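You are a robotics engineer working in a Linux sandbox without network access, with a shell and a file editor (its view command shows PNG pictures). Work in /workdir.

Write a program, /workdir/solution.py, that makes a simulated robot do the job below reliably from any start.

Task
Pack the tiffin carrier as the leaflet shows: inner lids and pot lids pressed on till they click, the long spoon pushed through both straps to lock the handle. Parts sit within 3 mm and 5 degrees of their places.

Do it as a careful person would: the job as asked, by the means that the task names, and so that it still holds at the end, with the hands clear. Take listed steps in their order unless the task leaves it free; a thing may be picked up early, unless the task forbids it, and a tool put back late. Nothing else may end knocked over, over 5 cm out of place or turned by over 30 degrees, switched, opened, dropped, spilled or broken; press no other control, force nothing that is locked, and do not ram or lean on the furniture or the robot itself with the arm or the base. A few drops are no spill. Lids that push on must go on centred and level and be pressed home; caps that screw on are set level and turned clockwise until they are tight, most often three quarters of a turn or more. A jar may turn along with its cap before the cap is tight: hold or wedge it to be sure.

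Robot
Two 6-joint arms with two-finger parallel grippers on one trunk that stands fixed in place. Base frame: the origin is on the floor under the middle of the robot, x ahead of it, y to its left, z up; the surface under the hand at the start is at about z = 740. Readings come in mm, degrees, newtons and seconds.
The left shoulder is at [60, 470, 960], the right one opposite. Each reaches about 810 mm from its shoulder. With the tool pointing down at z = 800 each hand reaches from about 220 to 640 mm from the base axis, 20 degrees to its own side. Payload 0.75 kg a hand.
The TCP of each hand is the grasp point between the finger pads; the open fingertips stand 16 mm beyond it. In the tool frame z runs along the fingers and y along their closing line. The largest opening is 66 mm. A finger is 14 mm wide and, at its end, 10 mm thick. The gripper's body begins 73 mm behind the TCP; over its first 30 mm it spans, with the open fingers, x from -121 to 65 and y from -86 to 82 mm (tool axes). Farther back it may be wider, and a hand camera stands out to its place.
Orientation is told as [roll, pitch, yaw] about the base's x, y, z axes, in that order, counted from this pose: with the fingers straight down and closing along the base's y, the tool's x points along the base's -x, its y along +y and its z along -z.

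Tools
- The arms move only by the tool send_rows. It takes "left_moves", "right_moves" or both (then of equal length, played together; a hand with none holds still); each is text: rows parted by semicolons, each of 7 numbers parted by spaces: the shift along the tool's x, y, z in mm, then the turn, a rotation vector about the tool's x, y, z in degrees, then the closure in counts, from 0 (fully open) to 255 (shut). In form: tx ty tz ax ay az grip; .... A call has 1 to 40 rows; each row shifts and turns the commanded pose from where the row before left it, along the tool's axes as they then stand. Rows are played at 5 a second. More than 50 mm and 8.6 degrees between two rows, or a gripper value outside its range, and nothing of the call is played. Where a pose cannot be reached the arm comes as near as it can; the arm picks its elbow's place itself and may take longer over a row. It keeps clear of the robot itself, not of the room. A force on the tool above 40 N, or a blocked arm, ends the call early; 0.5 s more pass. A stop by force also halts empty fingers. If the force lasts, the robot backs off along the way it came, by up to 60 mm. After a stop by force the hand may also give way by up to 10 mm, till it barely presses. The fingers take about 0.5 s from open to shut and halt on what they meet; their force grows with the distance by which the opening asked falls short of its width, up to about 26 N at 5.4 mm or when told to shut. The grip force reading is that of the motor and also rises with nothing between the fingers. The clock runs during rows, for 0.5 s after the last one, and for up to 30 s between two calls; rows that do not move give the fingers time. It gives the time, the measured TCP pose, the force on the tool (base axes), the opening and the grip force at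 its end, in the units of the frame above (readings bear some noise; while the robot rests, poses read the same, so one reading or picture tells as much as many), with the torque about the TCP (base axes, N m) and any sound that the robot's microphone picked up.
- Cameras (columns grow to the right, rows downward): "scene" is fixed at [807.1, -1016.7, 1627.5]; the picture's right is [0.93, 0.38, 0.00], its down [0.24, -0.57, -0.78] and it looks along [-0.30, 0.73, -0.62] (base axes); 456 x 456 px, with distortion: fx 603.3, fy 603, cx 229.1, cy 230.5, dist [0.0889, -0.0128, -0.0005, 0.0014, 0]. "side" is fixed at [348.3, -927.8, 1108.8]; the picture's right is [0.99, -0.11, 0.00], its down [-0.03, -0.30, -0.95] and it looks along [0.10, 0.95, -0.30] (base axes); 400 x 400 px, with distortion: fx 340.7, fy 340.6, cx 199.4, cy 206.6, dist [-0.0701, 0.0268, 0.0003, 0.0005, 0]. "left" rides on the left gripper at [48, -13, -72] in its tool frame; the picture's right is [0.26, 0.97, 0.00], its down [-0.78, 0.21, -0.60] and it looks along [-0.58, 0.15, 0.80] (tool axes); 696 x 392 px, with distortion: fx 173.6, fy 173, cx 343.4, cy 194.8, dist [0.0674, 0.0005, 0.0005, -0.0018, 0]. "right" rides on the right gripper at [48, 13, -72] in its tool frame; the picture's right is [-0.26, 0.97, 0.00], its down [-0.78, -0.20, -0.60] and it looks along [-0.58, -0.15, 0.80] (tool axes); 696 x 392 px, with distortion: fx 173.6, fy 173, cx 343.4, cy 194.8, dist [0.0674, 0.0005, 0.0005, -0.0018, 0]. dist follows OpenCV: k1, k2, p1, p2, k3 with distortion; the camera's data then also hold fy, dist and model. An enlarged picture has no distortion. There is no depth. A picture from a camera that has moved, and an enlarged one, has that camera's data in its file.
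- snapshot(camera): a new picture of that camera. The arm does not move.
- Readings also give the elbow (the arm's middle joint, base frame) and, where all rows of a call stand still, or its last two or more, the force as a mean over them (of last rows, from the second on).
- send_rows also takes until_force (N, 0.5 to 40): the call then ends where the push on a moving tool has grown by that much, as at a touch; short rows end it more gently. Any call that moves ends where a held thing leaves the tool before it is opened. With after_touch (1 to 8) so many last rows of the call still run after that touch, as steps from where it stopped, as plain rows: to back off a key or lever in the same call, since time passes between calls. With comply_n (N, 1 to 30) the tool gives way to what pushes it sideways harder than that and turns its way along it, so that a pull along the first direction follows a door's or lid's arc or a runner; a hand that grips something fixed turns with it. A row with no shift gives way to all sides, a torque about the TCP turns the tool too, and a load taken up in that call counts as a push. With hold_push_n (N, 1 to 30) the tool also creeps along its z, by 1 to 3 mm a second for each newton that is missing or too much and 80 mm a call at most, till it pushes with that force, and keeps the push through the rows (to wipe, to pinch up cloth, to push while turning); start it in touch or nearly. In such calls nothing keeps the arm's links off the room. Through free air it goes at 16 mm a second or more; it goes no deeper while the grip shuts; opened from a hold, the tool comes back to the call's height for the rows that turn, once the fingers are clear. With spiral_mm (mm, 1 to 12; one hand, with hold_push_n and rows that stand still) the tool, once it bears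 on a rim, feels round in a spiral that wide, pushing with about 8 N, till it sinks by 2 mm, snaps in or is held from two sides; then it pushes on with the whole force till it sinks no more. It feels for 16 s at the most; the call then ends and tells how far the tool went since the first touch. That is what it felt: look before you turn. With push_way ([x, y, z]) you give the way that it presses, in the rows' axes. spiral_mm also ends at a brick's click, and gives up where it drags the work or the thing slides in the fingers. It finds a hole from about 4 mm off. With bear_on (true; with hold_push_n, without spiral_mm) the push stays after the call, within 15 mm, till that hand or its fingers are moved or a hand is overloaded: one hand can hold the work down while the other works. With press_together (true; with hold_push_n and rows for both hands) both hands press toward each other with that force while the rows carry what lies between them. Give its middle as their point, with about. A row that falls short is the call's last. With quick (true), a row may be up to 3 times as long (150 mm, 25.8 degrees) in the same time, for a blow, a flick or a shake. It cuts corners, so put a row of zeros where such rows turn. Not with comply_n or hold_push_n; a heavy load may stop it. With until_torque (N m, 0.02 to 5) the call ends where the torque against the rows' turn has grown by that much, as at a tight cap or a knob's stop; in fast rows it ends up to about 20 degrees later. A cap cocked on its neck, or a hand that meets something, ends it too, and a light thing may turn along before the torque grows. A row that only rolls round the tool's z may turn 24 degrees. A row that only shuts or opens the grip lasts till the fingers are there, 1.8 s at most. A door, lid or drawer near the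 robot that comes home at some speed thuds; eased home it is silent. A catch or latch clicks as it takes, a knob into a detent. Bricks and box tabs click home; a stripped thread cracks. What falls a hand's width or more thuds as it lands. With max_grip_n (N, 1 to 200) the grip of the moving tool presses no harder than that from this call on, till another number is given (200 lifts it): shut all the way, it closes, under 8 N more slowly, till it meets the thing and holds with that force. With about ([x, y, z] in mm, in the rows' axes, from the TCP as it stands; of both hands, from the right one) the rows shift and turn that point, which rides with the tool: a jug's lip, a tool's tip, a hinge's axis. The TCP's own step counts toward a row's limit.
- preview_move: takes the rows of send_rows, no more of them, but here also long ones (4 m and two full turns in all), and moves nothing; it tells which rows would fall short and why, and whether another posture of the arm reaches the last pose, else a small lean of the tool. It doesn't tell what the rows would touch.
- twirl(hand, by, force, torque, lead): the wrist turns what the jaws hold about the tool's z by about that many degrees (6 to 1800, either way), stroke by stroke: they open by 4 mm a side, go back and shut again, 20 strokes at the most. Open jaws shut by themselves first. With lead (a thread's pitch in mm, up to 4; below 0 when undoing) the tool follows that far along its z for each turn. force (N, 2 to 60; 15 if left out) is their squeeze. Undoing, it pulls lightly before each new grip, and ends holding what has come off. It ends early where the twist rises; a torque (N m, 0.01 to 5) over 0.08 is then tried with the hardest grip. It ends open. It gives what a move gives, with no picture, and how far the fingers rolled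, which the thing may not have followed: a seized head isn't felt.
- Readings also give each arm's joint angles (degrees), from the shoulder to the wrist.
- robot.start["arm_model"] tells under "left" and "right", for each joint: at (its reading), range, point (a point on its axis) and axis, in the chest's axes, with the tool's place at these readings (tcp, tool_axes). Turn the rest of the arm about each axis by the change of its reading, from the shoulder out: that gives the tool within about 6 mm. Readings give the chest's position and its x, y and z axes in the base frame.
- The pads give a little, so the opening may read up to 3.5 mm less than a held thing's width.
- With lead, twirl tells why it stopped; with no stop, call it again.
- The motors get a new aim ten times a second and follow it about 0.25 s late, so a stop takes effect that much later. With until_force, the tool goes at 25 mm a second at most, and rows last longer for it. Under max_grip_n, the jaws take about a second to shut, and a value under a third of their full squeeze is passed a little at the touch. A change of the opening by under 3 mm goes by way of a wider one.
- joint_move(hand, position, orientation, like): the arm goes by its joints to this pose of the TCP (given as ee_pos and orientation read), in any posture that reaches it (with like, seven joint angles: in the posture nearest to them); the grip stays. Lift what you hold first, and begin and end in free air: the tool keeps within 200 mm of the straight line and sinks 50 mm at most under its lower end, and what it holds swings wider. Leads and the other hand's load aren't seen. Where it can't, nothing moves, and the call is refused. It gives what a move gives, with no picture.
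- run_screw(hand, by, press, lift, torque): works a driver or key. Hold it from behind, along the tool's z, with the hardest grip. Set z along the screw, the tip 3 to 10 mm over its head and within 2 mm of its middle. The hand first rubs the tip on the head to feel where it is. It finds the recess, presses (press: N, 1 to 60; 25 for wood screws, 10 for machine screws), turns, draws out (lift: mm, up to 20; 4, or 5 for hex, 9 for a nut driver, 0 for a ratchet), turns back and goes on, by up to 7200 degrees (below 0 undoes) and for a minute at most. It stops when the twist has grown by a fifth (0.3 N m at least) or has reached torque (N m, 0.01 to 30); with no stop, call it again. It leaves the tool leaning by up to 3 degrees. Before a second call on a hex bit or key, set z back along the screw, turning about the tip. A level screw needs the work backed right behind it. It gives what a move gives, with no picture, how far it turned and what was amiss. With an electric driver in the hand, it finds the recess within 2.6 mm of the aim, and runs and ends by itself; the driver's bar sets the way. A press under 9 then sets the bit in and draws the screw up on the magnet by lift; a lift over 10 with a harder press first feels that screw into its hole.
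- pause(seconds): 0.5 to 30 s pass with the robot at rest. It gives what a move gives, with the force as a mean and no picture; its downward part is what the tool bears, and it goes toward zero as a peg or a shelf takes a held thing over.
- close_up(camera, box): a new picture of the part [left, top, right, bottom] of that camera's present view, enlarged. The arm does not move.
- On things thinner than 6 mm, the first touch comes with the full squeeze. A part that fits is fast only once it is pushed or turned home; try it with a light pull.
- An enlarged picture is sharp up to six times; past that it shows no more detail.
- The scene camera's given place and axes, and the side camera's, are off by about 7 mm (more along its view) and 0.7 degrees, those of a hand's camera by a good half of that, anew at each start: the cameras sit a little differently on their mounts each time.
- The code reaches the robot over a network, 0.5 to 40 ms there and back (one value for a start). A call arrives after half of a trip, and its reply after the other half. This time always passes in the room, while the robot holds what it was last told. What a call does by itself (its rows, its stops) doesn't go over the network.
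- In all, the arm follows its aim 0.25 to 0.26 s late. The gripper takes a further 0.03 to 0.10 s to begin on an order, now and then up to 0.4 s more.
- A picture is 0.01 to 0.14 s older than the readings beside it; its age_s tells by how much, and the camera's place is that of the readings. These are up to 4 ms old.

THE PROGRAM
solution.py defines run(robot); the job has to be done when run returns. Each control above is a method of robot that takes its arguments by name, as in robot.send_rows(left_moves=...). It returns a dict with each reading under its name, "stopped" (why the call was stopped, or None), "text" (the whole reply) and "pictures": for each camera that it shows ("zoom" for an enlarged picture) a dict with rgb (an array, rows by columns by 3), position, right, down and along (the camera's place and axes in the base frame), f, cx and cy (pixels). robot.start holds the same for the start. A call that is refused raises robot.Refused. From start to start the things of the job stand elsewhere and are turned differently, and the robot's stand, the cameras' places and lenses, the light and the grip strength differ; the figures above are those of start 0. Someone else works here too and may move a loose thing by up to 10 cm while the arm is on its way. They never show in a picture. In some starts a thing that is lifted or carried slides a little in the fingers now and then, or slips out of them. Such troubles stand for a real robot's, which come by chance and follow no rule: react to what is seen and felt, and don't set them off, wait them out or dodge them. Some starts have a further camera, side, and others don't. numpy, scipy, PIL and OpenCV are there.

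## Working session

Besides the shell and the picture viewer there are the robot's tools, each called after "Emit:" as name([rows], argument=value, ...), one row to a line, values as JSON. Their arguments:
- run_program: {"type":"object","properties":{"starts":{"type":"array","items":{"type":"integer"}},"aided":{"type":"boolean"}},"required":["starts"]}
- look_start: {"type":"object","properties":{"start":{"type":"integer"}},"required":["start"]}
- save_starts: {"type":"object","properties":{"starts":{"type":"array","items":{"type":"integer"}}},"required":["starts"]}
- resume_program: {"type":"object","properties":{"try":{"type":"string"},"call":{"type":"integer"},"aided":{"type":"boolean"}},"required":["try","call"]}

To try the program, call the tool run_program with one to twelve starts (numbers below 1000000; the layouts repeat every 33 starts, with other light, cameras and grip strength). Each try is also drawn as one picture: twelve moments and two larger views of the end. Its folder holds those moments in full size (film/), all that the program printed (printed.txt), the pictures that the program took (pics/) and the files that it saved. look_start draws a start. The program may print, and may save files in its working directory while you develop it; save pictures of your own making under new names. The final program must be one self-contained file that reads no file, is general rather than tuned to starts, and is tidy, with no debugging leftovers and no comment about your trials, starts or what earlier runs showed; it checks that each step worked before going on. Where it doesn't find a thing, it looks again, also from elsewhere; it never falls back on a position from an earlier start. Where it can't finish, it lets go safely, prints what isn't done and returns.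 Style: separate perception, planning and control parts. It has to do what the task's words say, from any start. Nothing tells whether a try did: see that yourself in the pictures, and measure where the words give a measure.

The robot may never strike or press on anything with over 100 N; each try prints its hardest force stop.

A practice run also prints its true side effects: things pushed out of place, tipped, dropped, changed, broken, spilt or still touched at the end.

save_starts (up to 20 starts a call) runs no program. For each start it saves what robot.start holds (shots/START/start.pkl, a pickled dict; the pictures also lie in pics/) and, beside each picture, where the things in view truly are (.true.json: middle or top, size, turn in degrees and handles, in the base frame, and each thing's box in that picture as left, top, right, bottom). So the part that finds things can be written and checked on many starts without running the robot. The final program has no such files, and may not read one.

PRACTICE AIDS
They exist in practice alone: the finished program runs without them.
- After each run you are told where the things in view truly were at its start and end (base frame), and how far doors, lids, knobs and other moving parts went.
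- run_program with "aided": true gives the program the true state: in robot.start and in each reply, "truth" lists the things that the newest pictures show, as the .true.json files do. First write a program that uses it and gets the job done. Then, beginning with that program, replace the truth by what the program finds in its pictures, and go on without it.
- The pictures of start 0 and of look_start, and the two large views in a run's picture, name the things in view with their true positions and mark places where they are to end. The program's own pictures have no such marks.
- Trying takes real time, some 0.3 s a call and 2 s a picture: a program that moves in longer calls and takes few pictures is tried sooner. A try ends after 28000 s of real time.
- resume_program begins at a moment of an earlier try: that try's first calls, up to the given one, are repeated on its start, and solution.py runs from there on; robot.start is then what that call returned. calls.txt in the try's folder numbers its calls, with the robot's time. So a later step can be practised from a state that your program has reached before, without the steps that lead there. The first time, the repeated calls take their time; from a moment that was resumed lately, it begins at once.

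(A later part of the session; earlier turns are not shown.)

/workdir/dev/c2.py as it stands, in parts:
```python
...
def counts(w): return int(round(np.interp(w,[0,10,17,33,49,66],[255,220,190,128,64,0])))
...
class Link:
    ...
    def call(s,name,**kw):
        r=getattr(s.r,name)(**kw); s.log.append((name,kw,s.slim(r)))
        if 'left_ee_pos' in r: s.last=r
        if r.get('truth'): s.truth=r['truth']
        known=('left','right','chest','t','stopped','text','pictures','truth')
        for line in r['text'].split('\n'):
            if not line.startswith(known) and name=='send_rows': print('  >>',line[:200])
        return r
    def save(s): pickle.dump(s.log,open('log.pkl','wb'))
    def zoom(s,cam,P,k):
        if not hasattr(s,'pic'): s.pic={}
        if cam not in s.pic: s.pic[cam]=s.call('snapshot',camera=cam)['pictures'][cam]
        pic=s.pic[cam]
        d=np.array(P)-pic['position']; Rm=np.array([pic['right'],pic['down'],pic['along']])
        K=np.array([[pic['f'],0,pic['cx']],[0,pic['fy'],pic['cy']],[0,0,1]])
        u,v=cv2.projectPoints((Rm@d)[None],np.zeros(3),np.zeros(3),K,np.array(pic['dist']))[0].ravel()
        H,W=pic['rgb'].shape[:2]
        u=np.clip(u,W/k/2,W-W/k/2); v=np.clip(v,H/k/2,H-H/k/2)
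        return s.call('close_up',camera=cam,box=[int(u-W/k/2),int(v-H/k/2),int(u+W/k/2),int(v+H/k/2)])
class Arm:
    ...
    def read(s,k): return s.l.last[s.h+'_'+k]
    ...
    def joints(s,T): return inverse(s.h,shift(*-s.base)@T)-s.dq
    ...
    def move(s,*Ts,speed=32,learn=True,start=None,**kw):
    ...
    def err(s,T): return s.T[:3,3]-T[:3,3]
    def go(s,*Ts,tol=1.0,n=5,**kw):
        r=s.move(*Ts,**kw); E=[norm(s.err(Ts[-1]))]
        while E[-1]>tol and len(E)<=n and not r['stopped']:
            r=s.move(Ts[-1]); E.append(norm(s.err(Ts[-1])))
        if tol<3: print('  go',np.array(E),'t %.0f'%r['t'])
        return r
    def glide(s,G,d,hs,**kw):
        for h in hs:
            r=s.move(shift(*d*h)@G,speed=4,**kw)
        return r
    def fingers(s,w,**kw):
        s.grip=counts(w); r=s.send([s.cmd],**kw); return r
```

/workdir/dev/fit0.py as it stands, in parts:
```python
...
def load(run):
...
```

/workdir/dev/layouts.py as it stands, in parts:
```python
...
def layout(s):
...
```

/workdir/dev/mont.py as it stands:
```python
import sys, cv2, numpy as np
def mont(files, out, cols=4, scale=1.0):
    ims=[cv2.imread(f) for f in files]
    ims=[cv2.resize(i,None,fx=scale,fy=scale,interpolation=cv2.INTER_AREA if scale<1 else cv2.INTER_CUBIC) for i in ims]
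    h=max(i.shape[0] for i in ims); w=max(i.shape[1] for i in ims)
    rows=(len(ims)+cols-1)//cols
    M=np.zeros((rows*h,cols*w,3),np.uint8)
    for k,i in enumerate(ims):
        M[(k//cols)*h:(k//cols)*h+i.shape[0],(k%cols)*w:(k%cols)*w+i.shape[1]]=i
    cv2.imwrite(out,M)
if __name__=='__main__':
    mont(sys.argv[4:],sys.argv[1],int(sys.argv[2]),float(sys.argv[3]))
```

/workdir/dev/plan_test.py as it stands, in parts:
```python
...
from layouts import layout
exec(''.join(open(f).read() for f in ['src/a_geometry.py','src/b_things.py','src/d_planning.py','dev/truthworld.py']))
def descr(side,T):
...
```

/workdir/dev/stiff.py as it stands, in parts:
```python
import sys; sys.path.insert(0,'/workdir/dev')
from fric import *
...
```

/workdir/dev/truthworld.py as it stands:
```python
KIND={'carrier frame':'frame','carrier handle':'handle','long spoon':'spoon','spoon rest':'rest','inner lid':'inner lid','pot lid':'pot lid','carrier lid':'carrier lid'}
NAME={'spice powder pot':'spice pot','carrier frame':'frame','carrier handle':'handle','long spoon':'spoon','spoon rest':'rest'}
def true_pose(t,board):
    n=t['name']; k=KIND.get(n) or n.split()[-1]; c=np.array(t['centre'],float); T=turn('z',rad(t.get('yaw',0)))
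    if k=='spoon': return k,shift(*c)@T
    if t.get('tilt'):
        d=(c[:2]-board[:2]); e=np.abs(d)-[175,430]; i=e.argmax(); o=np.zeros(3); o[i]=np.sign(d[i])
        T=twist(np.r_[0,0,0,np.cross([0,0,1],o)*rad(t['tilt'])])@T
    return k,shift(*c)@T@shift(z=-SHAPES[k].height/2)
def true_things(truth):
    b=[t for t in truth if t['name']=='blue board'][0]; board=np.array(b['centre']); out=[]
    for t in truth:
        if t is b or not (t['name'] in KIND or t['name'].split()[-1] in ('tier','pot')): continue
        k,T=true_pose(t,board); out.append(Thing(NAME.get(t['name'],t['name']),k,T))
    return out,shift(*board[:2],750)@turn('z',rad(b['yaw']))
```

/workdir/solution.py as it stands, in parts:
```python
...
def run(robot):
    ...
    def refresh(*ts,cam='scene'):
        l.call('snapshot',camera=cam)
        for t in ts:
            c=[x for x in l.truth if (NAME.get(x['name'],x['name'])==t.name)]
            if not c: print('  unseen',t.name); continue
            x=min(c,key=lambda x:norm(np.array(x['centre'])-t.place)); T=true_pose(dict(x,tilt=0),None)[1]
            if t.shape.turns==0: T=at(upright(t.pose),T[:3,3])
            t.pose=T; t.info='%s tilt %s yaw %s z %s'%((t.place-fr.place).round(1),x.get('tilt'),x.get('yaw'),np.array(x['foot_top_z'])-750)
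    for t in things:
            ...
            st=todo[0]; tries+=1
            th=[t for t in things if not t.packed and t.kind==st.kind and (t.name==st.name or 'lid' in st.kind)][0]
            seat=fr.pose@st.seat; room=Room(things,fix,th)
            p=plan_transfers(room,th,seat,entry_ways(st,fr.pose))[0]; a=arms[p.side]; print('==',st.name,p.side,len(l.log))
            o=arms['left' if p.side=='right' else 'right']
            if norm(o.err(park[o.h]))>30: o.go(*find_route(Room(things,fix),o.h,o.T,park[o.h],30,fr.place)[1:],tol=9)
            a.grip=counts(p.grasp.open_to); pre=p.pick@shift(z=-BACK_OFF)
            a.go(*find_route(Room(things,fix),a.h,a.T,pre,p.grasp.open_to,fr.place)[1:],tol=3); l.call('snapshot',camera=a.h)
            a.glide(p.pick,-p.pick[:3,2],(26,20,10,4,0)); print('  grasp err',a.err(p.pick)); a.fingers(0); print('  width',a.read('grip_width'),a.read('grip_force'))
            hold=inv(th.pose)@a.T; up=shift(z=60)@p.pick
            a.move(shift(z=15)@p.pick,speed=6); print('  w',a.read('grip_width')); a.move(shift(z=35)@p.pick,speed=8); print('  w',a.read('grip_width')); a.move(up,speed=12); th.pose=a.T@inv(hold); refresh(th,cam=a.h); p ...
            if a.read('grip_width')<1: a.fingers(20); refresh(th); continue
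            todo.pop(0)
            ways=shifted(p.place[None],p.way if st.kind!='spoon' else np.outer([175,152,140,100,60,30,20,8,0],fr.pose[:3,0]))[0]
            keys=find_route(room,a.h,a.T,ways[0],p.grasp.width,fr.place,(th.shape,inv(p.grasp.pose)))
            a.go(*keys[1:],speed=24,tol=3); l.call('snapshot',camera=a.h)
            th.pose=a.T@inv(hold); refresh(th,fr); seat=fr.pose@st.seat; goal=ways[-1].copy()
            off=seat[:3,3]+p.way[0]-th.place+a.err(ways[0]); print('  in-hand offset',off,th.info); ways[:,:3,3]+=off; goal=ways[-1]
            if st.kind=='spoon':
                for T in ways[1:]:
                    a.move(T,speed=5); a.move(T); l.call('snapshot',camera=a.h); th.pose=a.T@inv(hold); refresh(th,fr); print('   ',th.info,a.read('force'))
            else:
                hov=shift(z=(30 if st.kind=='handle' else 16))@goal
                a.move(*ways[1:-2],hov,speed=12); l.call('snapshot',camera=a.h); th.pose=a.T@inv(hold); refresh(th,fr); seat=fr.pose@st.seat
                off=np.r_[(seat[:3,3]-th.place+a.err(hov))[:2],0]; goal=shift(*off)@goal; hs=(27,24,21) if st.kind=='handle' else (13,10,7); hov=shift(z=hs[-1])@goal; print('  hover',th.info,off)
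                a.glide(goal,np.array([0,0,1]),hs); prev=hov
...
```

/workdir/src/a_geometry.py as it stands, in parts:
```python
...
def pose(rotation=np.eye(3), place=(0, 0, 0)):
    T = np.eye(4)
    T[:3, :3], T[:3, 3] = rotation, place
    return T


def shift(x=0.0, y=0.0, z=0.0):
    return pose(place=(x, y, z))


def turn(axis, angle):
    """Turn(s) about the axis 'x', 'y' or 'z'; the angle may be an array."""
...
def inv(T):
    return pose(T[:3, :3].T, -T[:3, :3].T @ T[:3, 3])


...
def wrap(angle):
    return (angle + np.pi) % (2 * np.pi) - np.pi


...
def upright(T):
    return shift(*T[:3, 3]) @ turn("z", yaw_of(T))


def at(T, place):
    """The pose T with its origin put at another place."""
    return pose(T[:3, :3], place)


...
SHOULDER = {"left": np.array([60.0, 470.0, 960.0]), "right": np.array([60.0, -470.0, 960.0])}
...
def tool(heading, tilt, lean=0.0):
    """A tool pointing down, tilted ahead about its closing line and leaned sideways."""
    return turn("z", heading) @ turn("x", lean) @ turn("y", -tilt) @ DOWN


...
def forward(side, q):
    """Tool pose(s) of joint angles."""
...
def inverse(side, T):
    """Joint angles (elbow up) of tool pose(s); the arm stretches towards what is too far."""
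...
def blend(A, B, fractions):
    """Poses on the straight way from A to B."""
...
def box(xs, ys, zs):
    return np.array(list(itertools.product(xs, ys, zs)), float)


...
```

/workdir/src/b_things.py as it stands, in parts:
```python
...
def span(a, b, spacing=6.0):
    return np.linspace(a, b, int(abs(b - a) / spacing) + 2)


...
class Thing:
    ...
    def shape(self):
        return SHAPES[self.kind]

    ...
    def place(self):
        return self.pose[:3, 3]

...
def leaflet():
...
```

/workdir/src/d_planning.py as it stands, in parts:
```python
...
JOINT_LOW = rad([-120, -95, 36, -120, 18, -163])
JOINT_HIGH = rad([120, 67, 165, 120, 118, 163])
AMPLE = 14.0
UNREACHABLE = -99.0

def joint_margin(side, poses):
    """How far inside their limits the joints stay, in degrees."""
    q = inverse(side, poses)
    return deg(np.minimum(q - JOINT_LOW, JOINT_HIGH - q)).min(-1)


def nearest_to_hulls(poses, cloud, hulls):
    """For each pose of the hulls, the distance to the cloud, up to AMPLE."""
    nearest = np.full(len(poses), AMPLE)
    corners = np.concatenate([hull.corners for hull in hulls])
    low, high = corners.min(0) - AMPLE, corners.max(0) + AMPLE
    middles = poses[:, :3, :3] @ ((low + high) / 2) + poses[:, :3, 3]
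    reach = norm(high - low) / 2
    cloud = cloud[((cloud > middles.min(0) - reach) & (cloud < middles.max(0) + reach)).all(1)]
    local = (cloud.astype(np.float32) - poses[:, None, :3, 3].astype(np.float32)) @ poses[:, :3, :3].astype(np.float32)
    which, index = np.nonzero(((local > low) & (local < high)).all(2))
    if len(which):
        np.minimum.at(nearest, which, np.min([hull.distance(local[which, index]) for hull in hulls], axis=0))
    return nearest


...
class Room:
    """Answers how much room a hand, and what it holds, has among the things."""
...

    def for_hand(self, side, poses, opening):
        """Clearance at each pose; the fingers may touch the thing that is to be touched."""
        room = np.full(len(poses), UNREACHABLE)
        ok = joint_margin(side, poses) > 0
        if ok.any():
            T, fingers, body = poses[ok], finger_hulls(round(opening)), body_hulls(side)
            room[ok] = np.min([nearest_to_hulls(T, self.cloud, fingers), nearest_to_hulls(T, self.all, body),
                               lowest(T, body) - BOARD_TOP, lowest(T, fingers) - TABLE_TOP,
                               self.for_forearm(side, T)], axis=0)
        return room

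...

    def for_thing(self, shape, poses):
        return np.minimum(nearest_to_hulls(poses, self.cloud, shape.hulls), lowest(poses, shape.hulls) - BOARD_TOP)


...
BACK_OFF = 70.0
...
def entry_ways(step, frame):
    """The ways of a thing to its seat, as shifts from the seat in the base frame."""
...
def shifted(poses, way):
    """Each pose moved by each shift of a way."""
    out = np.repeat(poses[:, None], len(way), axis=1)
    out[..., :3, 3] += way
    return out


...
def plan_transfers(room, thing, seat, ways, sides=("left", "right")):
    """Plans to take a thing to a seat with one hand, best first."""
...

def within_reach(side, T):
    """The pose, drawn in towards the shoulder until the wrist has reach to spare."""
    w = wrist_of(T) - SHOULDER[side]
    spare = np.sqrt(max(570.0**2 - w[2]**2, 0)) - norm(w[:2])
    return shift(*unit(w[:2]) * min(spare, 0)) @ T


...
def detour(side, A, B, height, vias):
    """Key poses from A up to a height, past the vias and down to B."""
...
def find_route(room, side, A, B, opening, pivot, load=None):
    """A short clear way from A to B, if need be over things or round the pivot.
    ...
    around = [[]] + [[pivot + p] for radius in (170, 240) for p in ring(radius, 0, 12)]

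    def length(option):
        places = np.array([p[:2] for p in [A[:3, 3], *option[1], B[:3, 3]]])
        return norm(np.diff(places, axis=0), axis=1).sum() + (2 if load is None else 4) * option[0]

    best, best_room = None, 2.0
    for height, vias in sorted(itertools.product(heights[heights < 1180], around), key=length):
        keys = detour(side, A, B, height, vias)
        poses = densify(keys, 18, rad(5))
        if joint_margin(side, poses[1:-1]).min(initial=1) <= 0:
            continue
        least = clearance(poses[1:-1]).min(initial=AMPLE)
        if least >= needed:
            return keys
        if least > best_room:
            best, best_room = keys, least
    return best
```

```bash
cd /workdir && python - <<'E'
s=open('src/d_planning.py').read()
s=s.replace("""        keys = detour(side, A, B, height, vias)
""","""        keys = detour(side, A, B, height, vias)
        if load is None:
            keys[1:-1] = forward(side, np.clip(inverse(side, np.array(keys[1:-1])), JOINT_LOW + 0.06, JOINT_HIGH - 0.06))
""")
open('src/d_planning.py','w').write(s)
E
cat > dev/e9.py <<'E'
def run(robot):
    l=Link(robot); arms={h:Arm(l,h) for h in('left','right')}
    l.call('snapshot',camera='scene')
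    things,board=true_things(l.truth); fr=[t for t in things if t.kind=='frame'][0]; fix=box([140],span(-600,600,20),[833])
    def refresh(*ts,cam='scene'):
        l.call('snapshot',camera=cam)
        for t in ts:
            c=[x for x in l.truth if (NAME.get(x['name'],x['name'])==t.name)]
            if not c: print('  unseen',t.name); continue
            x=min(c,key=lambda x:norm(np.array(x['centre'])-t.place)); T=true_pose(dict(x,tilt=0),None)[1]
            if t.shape.turns==0: T=at(upright(t.pose),T[:3,3])
            t.pose=T; t.info='%s tilt %s yaw %s z %s'%((t.place-fr.place).round(1),x.get('tilt'),x.get('yaw'),np.array(x['foot_top_z'])-750)
    park={h:shift(280,s*450,1080)@tool(0,0) for h,s in(('left',1),('right',-1))}
    try:
        a=arms['left']; a.go(shift(z=40)@a.T,park['left'],tol=9)
        for st in leaflet()[11:]:
            th=[t for t in things if t.kind==st.kind][0]
            seat=fr.pose@st.seat; room=Room(things,fix,th)
            p=plan_transfers(room,th,seat,entry_ways(st,fr.pose),sides=['right'])[0]; a=arms[p.side]; print('==',st.name,p.side,len(l.log),deg(inverse(p.side,p.place)))
            a.grip=counts(p.grasp.open_to); pre=p.pick@shift(z=-BACK_OFF)
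            a.go(*find_route(Room(things,fix),a.h,a.T,pre,p.grasp.open_to,fr.place)[1:],tol=3); l.call('snapshot',camera=a.h)
            a.glide(p.pick,-p.pick[:3,2],(26,20,10,4,0)); print('  grasp err',a.err(p.pick)); a.fingers(0); print('  width',a.read('grip_width'),a.read('grip_force'))
            hold=inv(th.pose)@a.T; up=shift(z=60)@p.pick
            a.move(shift(z=15)@p.pick,speed=6); a.move(up,speed=12); th.pose=a.T@inv(hold); refresh(th,cam=a.h); print('  lifted',th.info,'w',a.read('grip_width'),'F',a.read('force'))
            if a.read('grip_width')<1: return
            ways=shifted(p.place[None],p.way if st.kind!='spoon' else np.outer([175,152,146,140,134,100,60,30,23,17,10,0],fr.pose[:3,0]))[0]
            keys=find_route(room,a.h,a.T,ways[0],p.grasp.width,fr.place,(th.shape,inv(p.grasp.pose)))
            a.go(*keys[1:],speed=24,tol=3); l.call('snapshot',camera=a.h); l.call('close_up',camera=a.h,box=[232,0,464,131])
            th.pose=a.T@inv(hold); refresh(th,fr); seat=fr.pose@st.seat
            off=seat[:3,3]+p.way[0]-th.place+a.err(ways[0]); print('  in-hand offset',off,th.info); ways[:,:3,3]+=off; goal=ways[-1]
            if st.kind=='spoon':
                for T in ways[1:]:
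                    a.move(T,speed=5); a.move(T); l.call('snapshot',camera=a.h); th.pose=a.T@inv(hold); refresh(th,fr); print('   ',th.info,a.err(T),a.read('force'))
                    l.zoom('side',fr.place+[0,0,236],4)
            else:
                X=fr.pose[:3,0]; up=np.array([0,0,1])
                for e in (3,-3,2,0):
                    G=shift(*X*e)@goal
                    a.move(shift(z=40)@G,speed=8); a.glide(G,up,(33,30,27)); refresh(th,fr); print('  e',e,'hover',th.info,a.err(goal)); prev=shift(z=27)@G
                    if e==3: l.call('snapshot',camera=a.h)
                    for dz,dx in ((22,0),(18,0),(18,2),(18,4),(18,-2),(18,-4),(18,0)):
                        T=shift(*X*dx+up*dz)@G; r=a.move(T,speed=2,learn=False,start=prev); prev=T
                        print('    ',dz,dx,'at',a.err(goal),'F',a.read('force'))
                    refresh(th,fr); print('   then',th.info,fr.place,fr.info); l.zoom('side',fr.place+[0,0,236],4)
                    if e: a.move(shift(z=30)@goal,speed=5,learn=False,start=prev)
                for dz in (12,6,1,-2):
                    T=shift(z=dz)@goal; r=a.move(T,speed=3,learn=False,start=prev); prev=T
                    print('   dz',dz,'at',a.err(goal),'F',a.read('force'))
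            a.fingers(p.grasp.free_at)
            a.go(shift(z=60)@a.T,tol=9)
            l.call('snapshot',camera=a.h); refresh(th,fr); th.packed=True; print('  placed',th.info,'frame',fr.place,fr.info); l.zoom('side',th.place,4)
    finally: l.save()
E
cat src/a_geometry.py src/b_things.py src/d_planning.py dev/truthworld.py dev/c2.py dev/e9.py > solution.py
```

```text
(no output)
```

Emit:
resume_program(try="013_start0", call=459, aided=true)

```text
start 0: the program crashed; ended at 544 s after 1 calls; force stops 0; side effects: none; picture: runs/014_start0/film.png
truly, at the start (base frame, mm): carrier frame middle [415.0, 20.0, 875.0], turned -90.0 degrees; rice tier middle [550.0, -140.0, 777.0], turned -90.0 degrees; dal tier middle [585.0, 168.0, 777.0], turned 100.0 degrees; rasam tier middle [633.0, 373.0, 777.0], turned 9.0 degrees; empty tier middle [400.0, -140.0, 777.0], turned -90.0 degrees; spice powder pot middle [515.0, -255.0, 762.0], turned -90.0 degrees; cashew pot middle [528.0, -404.0, 762.0], turned 162.0 degrees; carrier lid middle [570.0, 20.0, 764.0], turned -90.0 degrees; carrier handle middle [335.0, -280.0, 777.0], turned -90.0 degrees; long spoon middle [312.0, 28.0, 768.0], turned -90.0 degrees; inner lid middle [400.0, 180.0, 758.0], turned -90.0 degrees; inner lid middle [430.0, 393.0, 758.0], turned -3.0 degrees; pot lid middle [377.0, -415.0, 758.0], turned -106.0 degrees; pot lid middle [425.0, -255.0, 760.0], turned -90.0 degrees; spoon rest middle [312.0, 45.0, 760.0], turned -90.0 degrees; blue board middle [460.0, 20.0, 745.0], turned -90.0 degrees
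truly, at the end (base frame, mm): carrier frame middle [421.0, 4.0, 875.0], turned -90.0 degrees; rice tier middle [421.0, 5.0, 781.0], turned -72.0 degrees; dal tier middle [421.0, 5.0, 830.0], turned 88.0 degrees; rasam tier middle [421.0, 5.0, 879.0], turned -32.0 degrees; empty tier middle [421.0, 4.0, 928.0], turned -79.0 degrees; spice powder pot middle [505.0, -257.0, 762.0], turned -90.0 degrees; carrier lid middle [421.0, 4.0, 964.0], turned -105.0 degrees; carrier handle middle [335.0, -280.0, 777.0], turned -90.0 degrees; long spoon middle [312.0, 28.0, 768.0], turned -90.0 degrees; inner lid middle [421.0, 5.0, 843.0], turned -104.0 degrees; pot lid middle [421.0, -15.0, 937.0], turned 77.0 degrees; pot lid middle [421.0, 33.0, 916.0], turned -101.0 degrees; orange t-shirt middle [388.0, 612.0, 778.0]; blue plastic basin middle [495.0, 607.0, 765.0], turned -90.0 degrees
Traceback (most recent call last):
  File "solution.py", line 702, in run
    things,board=true_things(l.truth); fr=[t for t in things if t.kind=='frame'][0]; fix=box([140],span(-600,600,20),[833])
                 ~~~~~~~~~~~^^^^^^^^^
  File "solution.py", line 610, in true_things
    b=[t for t in truth if t['name']=='blue board'][0]; board=np.array(b['centre']); out=[]
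      ~~~~~~~~~~~~~~~~~~~~~~~~~~~~~~~~~~~~~~~~~~~~~^^^
IndexError: list index out of range
```

```bash
cd /workdir && sed -i "s/b=\[t for t in truth if t\['name'\]=='blue board'\]\[0\]/b=([t for t in truth if t['name']=='blue board']+[dict(centre=[460,20,745],yaw=-90)])[0]/" dev/truthworld.py && cat src/a_geometry.py src/b_things.py src/d_planning.py dev/truthworld.py dev/c2.py dev/e9.py > solution.py
```

```text
(no output)
```

Emit:
resume_program(try="013_start0", call=459, aided=true)

```text
start 0: the program crashed; ended at 564 s after 15 calls; force stops 0; side effects: tiffin handle is still touched; picture: runs/015_start0/film.png
truly, at the start (base frame, mm): carrier frame middle [415.0, 20.0, 875.0], turned -90.0 degrees; rice tier middle [550.0, -140.0, 777.0], turned -90.0 degrees; dal tier middle [585.0, 168.0, 777.0], turned 100.0 degrees; rasam tier middle [633.0, 373.0, 777.0], turned 9.0 degrees; empty tier middle [400.0, -140.0, 777.0], turned -90.0 degrees; spice powder pot middle [515.0, -255.0, 762.0], turned -90.0 degrees; cashew pot middle [528.0, -404.0, 762.0], turned 162.0 degrees; carrier lid middle [570.0, 20.0, 764.0], turned -90.0 degrees; carrier handle middle [335.0, -280.0, 777.0], turned -90.0 degrees; long spoon middle [312.0, 28.0, 768.0], turned -90.0 degrees; inner lid middle [400.0, 180.0, 758.0], turned -90.0 degrees; inner lid middle [430.0, 393.0, 758.0], turned -3.0 degrees; pot lid middle [377.0, -415.0, 758.0], turned -106.0 degrees; pot lid middle [425.0, -255.0, 760.0], turned -90.0 degrees; spoon rest middle [312.0, 45.0, 760.0], turned -90.0 degrees; blue board middle [460.0, 20.0, 745.0], turned -90.0 degrees
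truly, at the end (base frame, mm): carrier frame middle [421.0, 4.0, 875.0], turned -90.0 degrees; rice tier middle [421.0, 5.0, 781.0], turned -72.0 degrees; dal tier middle [421.0, 5.0, 830.0], turned 88.0 degrees; rasam tier middle [421.0, 5.0, 879.0], turned -32.0 degrees; empty tier middle [421.0, 4.0, 928.0], turned -79.0 degrees; spice powder pot middle [505.0, -257.0, 762.0], turned -90.0 degrees; carrier lid middle [421.0, 4.0, 964.0], turned -105.0 degrees; carrier handle middle [335.0, -280.0, 836.0], turned -90.0 degrees; long spoon middle [312.0, 28.0, 768.0], turned -90.0 degrees; spoon rest middle [312.0, 45.0, 760.0], turned -90.0 degrees; blue board middle [460.0, 20.0, 745.0], turned -90.0 degrees; orange t-shirt middle [388.0, 612.0, 778.0]; blue plastic basin middle [495.0, 607.0, 765.0], turned -90.0 degrees; folded teal t-shirt middle [610.0, -309.0, 511.0], turned -89.0 degrees
== handle right 3 [ 56.8  25.3  67.1 -14.6  54.7 -33.7]
  grasp err [0.3 0.4 0.1]
  width 14.9 25.9
  lifted [ -86. -284.   59.] tilt 0 yaw -90.0 z [ 58. 113.] w 14.9 F [1.6, 1.0, -3.2]
Traceback (most recent call last):
  File "solution.py", line 726, in run
    a.go(*keys[1:],speed=24,tol=3); l.call('snapshot',camera=a.h); l.call('close_up',camera=a.h,box=[232,0,464,131])
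          ~~~~^^^^
TypeError: 'NoneType' object is not subscriptable
```

```bash
cd /workdir && python - <<'E'
s=open('src/d_planning.py').read()
i=s.index('def within_reach')
s=s[:i]+'''class Router:
    """Finds a clear way between two tool poses by growing two trees of moves towards each other.

    An empty hand moves by its joints. A `load` (a shape and its pose in the tool's axes) is kept
    level: the hand only shifts and turns about the vertical.
    """

    def __init__(self, room, side, A, B, opening, load=None):
        self.room, self.side, self.opening, self.load = room, side, opening, load
        self.random = np.random.default_rng(0)
        if load is None:
            self.scale = np.array([500, 500, 400, 200, 200, 100.0])
            self.ends = inverse(side, np.array([A, B])) * self.scale
            self.low, self.high = JOINT_LOW * self.scale, JOINT_HIGH * self.scale
        else:
            x, y, z, w = Rotation.from_matrix(B[:3, :3] @ A[:3, :3].T).as_quat()
            change = inverse(side, B) - inverse(side, A)
            expected = change[0] - change[5] - 0.5 * change[3]
            swing = expected + wrap(2 * np.arctan2(z, w) - expected)
            self.attitudes = A, turn("z", -swing) @ B
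            self.ends = np.array([[*A[:3, 3], 0, 0], [*B[:3, 3], 120 * swing, 30]])
            self.low = self.ends.min(0) - [150, 150, 0, 120, 0]
            self.high = self.ends.max(0) + [100, 150, 150, 120, 0]
        self.end_rooms = self.clearance(self.poses(self.ends))

    def poses(self, states):
        if self.load is None:
            return forward(self.side, states / self.scale)
        T = turn("z", states[:, 3] / 120) @ blend(*self.attitudes, states[:, 4] / 30)
        T[:, :3, 3] = states[:, :3]
        return T

    def clearance(self, poses):
        free = self.room.for_hand(self.side, poses, self.opening, ROUTE_ROOM, slack=2.0)
        if self.load is None:
            return free
        return np.minimum(free, self.room.for_thing(self.load[0], poses @ self.load[1], ROUTE_ROOM))

    def stretch(self, a, b):
        """The states from a towards b, as far as they are clear, and whether they reach b."""
        states = np.linspace(a, b, int(norm(b - a) / 16) + 2)
        away = norm(states[:, None] - self.ends, axis=2)
        needed = np.minimum(ROUTE_ROOM, (self.end_rooms + 0.12 * away).min(1)) - 2
        for i in range(1, len(states), 10):
            blocked = self.clearance(self.poses(states[i:i + 10])) < needed[i:i + 10]
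            if blocked.any():
                return states[:i + blocked.argmax()], False
        return states, True

    def search(self):
        trees = [[[end]] for end in self.ends]
        for attempt in range(400):
            near = self.ends[0] + self.random.random() * (self.ends[1] - self.ends[0])
            aim = near + self.random.normal(size=len(near)) * min(60 + 4 * attempt, 250)
            aim = self.ends[1] if attempt == 0 else np.clip(aim, self.low, self.high)
            branches = {}
            for k in (attempt % 2, 1 - attempt % 2):
                branch = min(trees[k], key=lambda path: norm(path[-1] - aim))
                states, arrived = self.stretch(branch[-1], aim)
                aim = states[-1] if arrived else states[max(len(states) - 2, 0)]
                branches[k] = branch + [aim]
                trees[k].append(branches[k])
            if arrived:
                return branches[0] + branches[1][::-1][1:]
        return None

    def shorten(self, path):
        for _ in range(12 * (len(path) > 2)):
            along = np.r_[0, np.cumsum(norm(np.diff(path, axis=0), axis=1) + 1e-6)]
            cut = np.sort(np.clip(self.random.uniform(-0.15, 1.15, 2), 0, 1)) * along[-1]
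            a, b = (np.array([np.interp(s, along, c) for c in np.transpose(path)]) for s in cut)
            if ((along > cut[0]) & (along < cut[1])).any() and self.stretch(a, b)[1]:
                path = ([p for p, s in zip(path, along) if s < cut[0]] + [a, b]
                        + [p for p, s in zip(path, along) if s > cut[1]])
        return path

    def route(self):
        """The tool's poses along the way, or None if there is none."""
        path = self.search() if self.end_rooms.min() > UNREACHABLE else None
        if path is None:
            return None
        path = self.shorten(path)
        return self.poses(np.concatenate([np.linspace(a, b, int(norm(b - a) / 10) + 2)[1:]
                                          for a, b in zip(path[:-1], path[1:])]))
'''
s=s.replace('''def nearest_to_hulls(poses, cloud, hulls):
    """For each pose of the hulls, the distance to the cloud, up to AMPLE."""
    nearest = np.full(len(poses), AMPLE)
    corners = np.concatenate([hull.corners for hull in hulls])
    low, high = corners.min(0) - AMPLE, corners.max(0) + AMPLE''','''def nearest_to_hulls(poses, cloud, hulls, limit):
    """For each pose of the hulls, the distance to the cloud, up to a limit."""
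    nearest = np.full(len(poses), limit)
    corners = np.concatenate([hull.corners for hull in hulls])
    low, high = corners.min(0) - limit, corners.max(0) + limit''')
s=s.replace("def for_hand(self, side, poses, opening):","def for_hand(self, side, poses, opening, limit=AMPLE, slack=0.0):")
s=s.replace("ok = joint_margin(side, poses) > 0\n","ok = joint_margin(side, poses) > -slack\n")
s=s.replace("nearest_to_hulls(T, self.cloud, fingers), nearest_to_hulls(T, self.all, body),","nearest_to_hulls(T, self.cloud, fingers, limit), nearest_to_hulls(T, self.all, body, limit),")
s=s.replace("def for_thing(self, shape, poses):","def for_thing(self, shape, poses, limit=AMPLE):").replace("nearest_to_hulls(poses, self.cloud, shape.hulls)","nearest_to_hulls(poses, self.cloud, shape.hulls, limit)")
s=s.replace("AMPLE = 14.0\n","AMPLE, ROUTE_ROOM = 14.0, 24.0\n")
open('src/d_planning.py','w').write(s)
s=open('dev/c2.py').read()
s+='''
def find_route(room,side,A,B,opening,pivot,load=None):
    r=Router(room,side,A,B,opening,load).route()
    return [A,*r]
'''
open('dev/c2.py','w').write(s)
E
cat > dev/route_test.py <<'E'
import sys,time; sys.path.insert(0,'/workdir/dev')
from layouts import layout
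exec(''.join(open(f).read() for f in ['src/a_geometry.py','src/b_things.py','src/d_planning.py','dev/truthworld.py']))
np.set_printoptions(precision=1,suppress=True,linewidth=200)
def L(r): return 'NONE' if r is None else '%d'%norm(np.diff(r[:,:3,3],axis=0),axis=1).sum()
for s in map(int,sys.argv[1:]):
  things,board=true_things(layout(s)); fr=[t for t in things if t.kind=='frame'][0]; fix=box([140],span(-600,600,20),[833])
  if fr.pose[:2,0]@(SHOULDER['right']-fr.place)[:2]<0: fr.pose=fr.pose@turn('z',np.pi)
  cur={h:shift(280,k*450,1080)@tool(0,0) for h,k in(('left',1),('right',-1))}; o=[]
  for st in leaflet():
    th=[t for t in things if not t.packed and t.kind==st.kind and (t.name==st.name or 'lid' in st.kind)][0]
    seat=fr.pose@st.seat; room=Room(things,fix,th)
    P=plan_transfers(room,th,seat,entry_ways(st,fr.pose))
    if P:
        p=P[0]; t0=time.time(); r1=Router(Room(things,fix),p.side,cur[p.side],p.pick@shift(z=-70),p.grasp.open_to).route()
        B=shift(*p.way[0])@p.place; r2=Router(room,p.side,shift(z=60)@p.pick,B,p.grasp.width,(th.shape,inv(p.grasp.pose))).route(); cur[p.side]=B
        o.append('%s %s/%s %.1f'%(p.side[0],L(r1),L(r2),time.time()-t0))
    else: o.append('-')
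    th.pose=seat; th.packed=True
  print(s,' | '.join(o),flush=True)
E
python dev/route_test.py 0 1 2 9 23
```

```text
0 r 458/515 0.3 | l 454/495 0.3 | l 215/297 0.1 | l 1487/645 0.4 | l 498/418 0.4 | r 242/265 0.2 | r 509/491 0.1 | r 401/412 0.1 | r 543/443 0.1 | r 358/361 0.1 | l 853/698 1.3 | r 1196/648 0.7 | r 604/349 0.6
1 r 503/556 0.4 | l 469/651 0.2 | l 401/496 0.4 | l 521/681 0.4 | l 463/373 0.1 | l 235/279 0.2 | - | - | - | - | l 951/719 1.2 | l 317/505 0.6 | r 182/349 0.4
2 r 432/521 0.3 | l 440/593 0.2 | l 228/298 0.1 | l 539/695 0.5 | l 347/351 0.2 | r 274/417 0.4 | r 554/493 0.2 | r 420/446 0.3 | r 515/418 0.1 | r 350/356 0.1 | - | r 307/490 0.7 | r 1533/349 0.7
9 r 551/507 0.3 | l 421/769 0.5 | l 259/412 0.2 | l 1445/684 0.4 | l 423/341 0.2 | l 256/322 0.3 | - | - | - | - | l 962/691 1.7 | r 642/515 0.6 | r 478/349 0.7
23 r 434/133 0.1 | l 411/159 0.1 | l 77/78 0.0 | l 331/277 0.0 | l 285/259 0.1 | r 33/135 0.1 | r 299/348 0.1 | r 202/192 0.1 | r 291/279 0.1 | r 186/193 0.1 | l 163/257 0.2 | r 235/401 0.2 | r 852/548 0.8
```

```bash
cd /workdir && cat src/a_geometry.py src/b_things.py src/d_planning.py dev/truthworld.py dev/c2.py dev/e9.py > solution.py
```

```text
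(no output)
```

Emit:
resume_program(try="013_start0", call=459, aided=true)

```text
start 0: the program ran to its end; ended at 674 s after 167 calls; force stops 0; side effects: none; picture: runs/016_start0/film.png
truly, at the start (base frame, mm): carrier frame middle [415.0, 20.0, 875.0], turned -90.0 degrees; rice tier middle [550.0, -140.0, 777.0], turned -90.0 degrees; dal tier middle [585.0, 168.0, 777.0], turned 100.0 degrees; rasam tier middle [633.0, 373.0, 777.0], turned 9.0 degrees; empty tier middle [400.0, -140.0, 777.0], turned -90.0 degrees; spice powder pot middle [515.0, -255.0, 762.0], turned -90.0 degrees; cashew pot middle [528.0, -404.0, 762.0], turned 162.0 degrees; carrier lid middle [570.0, 20.0, 764.0], turned -90.0 degrees; carrier handle middle [335.0, -280.0, 777.0], turned -90.0 degrees; long spoon middle [312.0, 28.0, 768.0], turned -90.0 degrees; inner lid middle [400.0, 180.0, 758.0], turned -90.0 degrees; inner lid middle [430.0, 393.0, 758.0], turned -3.0 degrees; pot lid middle [377.0, -415.0, 758.0], turned -106.0 degrees; pot lid middle [425.0, -255.0, 760.0], turned -90.0 degrees; spoon rest middle [312.0, 45.0, 760.0], turned -90.0 degrees; blue board middle [460.0, 20.0, 745.0], turned -90.0 degrees
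truly, at the end (base frame, mm): carrier frame middle [421.0, 4.0, 875.0], turned -90.0 degrees; rice tier middle [421.0, 5.0, 781.0], turned -71.0 degrees; dal tier middle [420.0, 5.0, 830.0], turned 88.0 degrees; rasam tier middle [421.0, 5.0, 879.0], turned -32.0 degrees; empty tier middle [421.0, 4.0, 928.0], turned -79.0 degrees; spice powder pot middle [505.0, -257.0, 762.0], turned -90.0 degrees; carrier lid middle [421.0, 4.0, 964.0], turned -105.0 degrees; carrier handle middle [421.0, 4.0, 1005.0], turned 90.0 degrees; long spoon middle [421.0, -19.0, 983.0], turned -90.0 degrees; blue board middle [460.0, 20.0, 745.0], turned -90.0 degrees; spoon rest middle [312.0, 45.0, 760.0], turned -90.0 degrees; orange t-shirt middle [388.0, 612.0, 778.0]; blue plastic basin middle [495.0, 607.0, 765.0], turned -90.0 degrees; tiffin carrier leaflet middle [793.0, -168.0, 873.0], turned -85.0 degrees
.7, 6.4, 2.6]
     18 -2 at [ 0.3 -2.4 23.2] F [-2.3, -5.4, -2.1]
     18 -4 at [ 0.4  0.9 22.7] F [-3.6, -5.0, -4.0]
     18 0 at [-0.2 -1.1 18.3] F [4.9, 8.8, 1.4]
   then [  0.  -1. 245.] tilt 2 yaw 90.0 z [244. 300.] [421.   4. 750.] [0. 0. 0.] tilt 0 yaw -90.0 z [  0. 250.]
  e 0 hover [  0.   1. 251.] tilt 3 yaw 90.0 z [249. 306.] [-0.2  0.8 24.3]
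     22 0 at [-0.4  0.8 18.5] F [3.9, 6.9, 1.5]
     18 0 at [ 0.   0.6 15.7] F [4.9, 6.4, 1.0]
     18 2 at [ 0.1 -1.  14.9] F [4.4, 6.3, -0.6]
     18 4 at [-0.5 -1.8 15. ] F [4.9, 9.1, 0.1]
     18 -2 at [ 0.   1.4 19.4] F [-4.1, -5.7, -2.7]
     18 -4 at [ 1.1  1.7 18.3] F [-3.4, -7.4, -2.4]
     18 0 at [ 0.5 -0.1 15.2] F [3.9, 6.8, 0.7]
   then [  0.   0. 242.] tilt 2 yaw 90.0 z [240. 297.] [421.   4. 750.] [0. 0. 0.] tilt 0 yaw -90.0 z [  0. 250.]
   dz 12 at [ 0.5 -0.2  9.8] F [4.4, 6.3, -0.5]
   dz 6 at [ 0.4 -0.2  1.8] F [4.1, 6.0, 1.8]
   dz 1 at [ 0.7 -0.3  1.8] F [2.4, 4.7, 1.7]
   dz -2 at [1.5 0.2 1.2] F [1.0, 2.0, 7.1]
  placed [  0.   0. 228.] tilt 0 yaw 90.0 z [228. 282.] frame [421.   4. 750.] [0. 0. 0.] tilt 0 yaw -90.0 z [  0. 250.]
== spoon right 90 [ 33.8  17.3  89.1  40.1  56.  -74.1]
  grasp err [-1.5 -0.7 -1. ]
  width 27.6 26.0
  lifted [-110.   24.   78.] tilt 14 yaw -90.0 z [70. 86.] w 27.5 F [-0.5, -0.4, -2.1]
  in-hand offset [-0.5 -2.7 -0.3] [   1. -194.  236.] tilt 14 yaw -90.0 z [227. 244.]
    [   0. -174.  236.] tilt 14 yaw -90.0 z [228. 244.] [0.8 0.3 0.4] [-2.0, -0.8, -2.2]
    [  -1. -168.  235.] tilt 14 yaw -90.0 z [226. 244.] [-0.2  0.1 -0.3] [-3.1, -0.4, -0.2]
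    [   1. -163.  233.] tilt 15 yaw -90.0 z [224. 242.] [ 0.6 -0.3 -1.9] [1.0, -0.2, -2.2]
    [  -1. -156.  237.] tilt 14 yaw -89.0 z [228. 245.] [ 0.4 -0.1  1.2] [-0.1, 0.3, -0.2]
    [  -1. -122.  235.] tilt 14 yaw -89.0 z [225. 244.] [ 0.2  0.8 -0.4] [-4.1, -0.9, -0.8]
    [ -1. -83. 235.] tilt 15 yaw -89.0 z [225. 244.] [-0.2  0.  -0.1] [-3.9, -1.3, -0.7]
    [  1. -51. 235.] tilt 14 yaw -90.0 z [226. 244.] [ 1.7  1.6 -0.2] [3.6, 2.3, 0.7]
    [ -1. -46. 236.] tilt 15 yaw -89.0 z [225. 246.] [-0.2  0.3  1.5] [-3.9, -1.3, -2.3]
    [  1. -40. 234.] tilt 15 yaw -90.0 z [224. 243.] [ 1.   0.4 -1.5] [3.2, 3.1, 0.8]
    [  0. -33. 235.] tilt 15 yaw -89.0 z [226. 244.] [ 0.6  0.3 -0.2] [4.0, 2.3, -0.6]
    [  0. -23. 235.] tilt 15 yaw -90.0 z [225. 244.] [ 0.5 -0.1 -0.2] [-2.7, -2.7, -1.5]
  placed [  0. -23. 233.] tilt 11 yaw -90.0 z [226. 240.] frame [421.   4. 750.] [0. 0. 0.] tilt 0 yaw -90.0 z [  0. 250.]
```

```bash
cd /workdir && head -34 runs/016_start0/printed.txt; ls runs/016_start0/pics/*.png | xargs -n1 basename | tr '\n' ' '
```

```text
== handle right 3 [ 56.8  25.3  67.1 -14.6  54.7 -33.7]
  grasp err [ 0.  -0.8 -0.5]
  width 14.8 26.1
  lifted [ -85. -283.   59.] tilt 0 yaw -90.0 z [ 59. 114.] w 14.8 F [0.4, 0.0, -3.3]
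  in-hand offset [-2.3 -0.1 -0.5] [  2.  -2. 275.] tilt 1 yaw 90.0 z [274. 330.]
  e 3 hover [  1.  -3. 254.] tilt 0 yaw 90.0 z [254. 309.] [ 0.9 -3.2 25.7]
     22 0 at [ 0.9 -4.  22.4] F [2.9, 4.3, 1.4]
     18 0 at [ 0.9 -3.9 20.8] F [3.0, 5.6, 3.3]
     18 2 at [ 0.7 -4.4 21. ] F [3.7, 4.8, 0.9]
     18 4 at [ 0.2 -6.7 21.1] F [4.3, 6.6, 0.5]
     18 -2 at [-1.  -2.7 21.6] F [-3.2, -5.0, -2.6]
     18 -4 at [-1.7 -0.6 21.8] F [-3.2, -5.1, -3.1]
     18 0 at [-1.7 -1.4 19.3] F [4.4, 8.0, 1.2]
   then [ -2.  -1. 248.] tilt 0 yaw 90.0 z [248. 302.] [421.   4. 750.] [0. 0. 0.] tilt 0 yaw -90.0 z [  0. 250.]
  e -3 hover [  0.   3. 251.] tilt 2 yaw 90.0 z [249. 306.] [ 0.1  2.9 24. ]
     22 0 at [ 0.4  3.2 23.4] F [3.6, 5.4, 2.6]
     18 0 at [-0.4  2.8 23.1] F [3.6, 5.9, 5.0]
     18 2 at [-1.   1.9 23.1] F [4.0, 7.6, 4.4]
     18 4 at [-1.1 -0.5 20.7] F [2.3, 5.4, 0.3]
     18 -2 at [ 0.5  1.6 17.6] F [-4.6, -7.0, -2.2]
     18 -4 at [ 1.7  1.7 17.1] F [-4.1, -8.1, -2.2]
     18 0 at [ 1.8  1.3 13.9] F [3.8, 6.2, 0.5]
   then [  2.   1. 241.] tilt 2 yaw 90.0 z [239. 296.] [421.   4. 750.] [0. 0. 0.] tilt 0 yaw -90.0 z [  0. 250.]
  e 2 hover [  0.  -2. 255.] tilt 2 yaw 90.0 z [254. 310.] [-0.1 -2.3 28.6]
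     22 0 at [-0.5 -3.3 25.6] F [1.1, 3.1, 0.9]
     18 0 at [ 0.2 -1.7 23.3] F [1.6, 4.0, 6.8]
     18 2 at [-0.4 -2.8 23.1] F [2.3, 5.8, 0.7]
     18 4 at [-0.4 -5.  23.4] F [2.7, 6.4, 2.6]
     18 -2 at [ 0.3 -2.4 23.2] F [-2.3, -5.4, -2.1]
     18 -4 at [ 0.4  0.9 22.7] F [-3.6, -5.0, -4.0]
     18 0 at [-0.2 -1.1 18.3] F [4.9, 8.8, 1.4]
   then [  0.  -1. 245.] tilt 2 yaw 90.0 z [244. 300.] [421.   4. 750.] [0. 0. 0.] tilt 0 yaw -90.0 z [  0. 250.]
  e 0 hover [  0.   1. 251.] tilt 3 yaw 90.0 z [249. 306.] [-0.2  0.8 24.3]
     22 0 at [-0.4  0.8 18.5] F [3.9, 6.9, 1.5]
507_scene.png 511_right.png 520_right.png 523_right.png 524_zoom.png 525_scene.png 530_scene.png 531_right.png 539_scene.png 540_side.png 541_zoom.png 547_scene.png 555_scene.png 556_zoom.png 562_scene.png 570_scene.png 571_zoom.png 577_scene.png 585_scene.png 586_zoom.png 593_right.png 594_scene.png 595_zoom.png 599_right.png 608_right.png 611_right.png 612_zoom.png 613_scene.png 616_right.png 617_scene.png 618_zoom.png 621_right.png 622_scene.png 623_zoom.png 626_right.png 627_scene.png 628_zoom.png 631_right.png 632_scene.png 633_zoom.png 636_right.png 637_scene.png 638_zoom.png 641_right.png 642_scene.png 643_zoom.png 646_right.png 647_scene.png 648_zoom.png 651_right.png 652_scene.png 653_zoom.png 656_right.png 657_scene.png 658_zoom.png 661_right.png 662_scene.png 663_zoom.png 666_right.png 667_scene.png 668_zoom.png 671_right.png 672_scene.png 673_zoom.png 
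```

View /workdir/runs/016_start0/film.png

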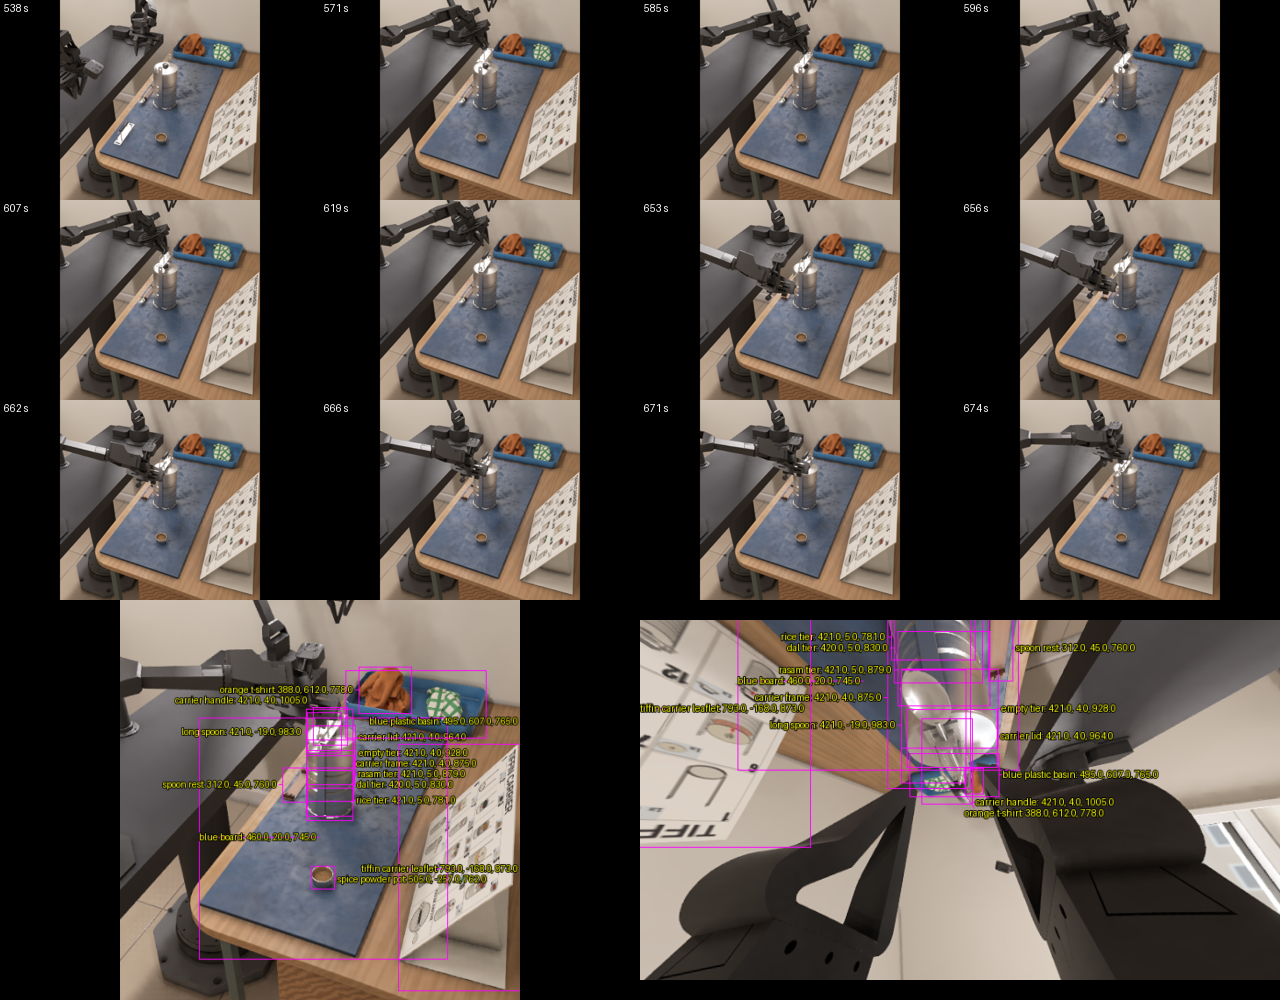

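```bash
cd /workdir/runs/016_start0/pics && python /workdir/dev/mont.py /tmp/m.png 2 1 523_right.png 531_right.png 599_right.png 611_right.png 612_zoom.png 621_right.png 646_right.png 671_right.png; python /workdir/dev/mont.py /tmp/m2.png 3 1 541_zoom.png 618_zoom.png 673_zoom.png
```

```text
(no output)
```

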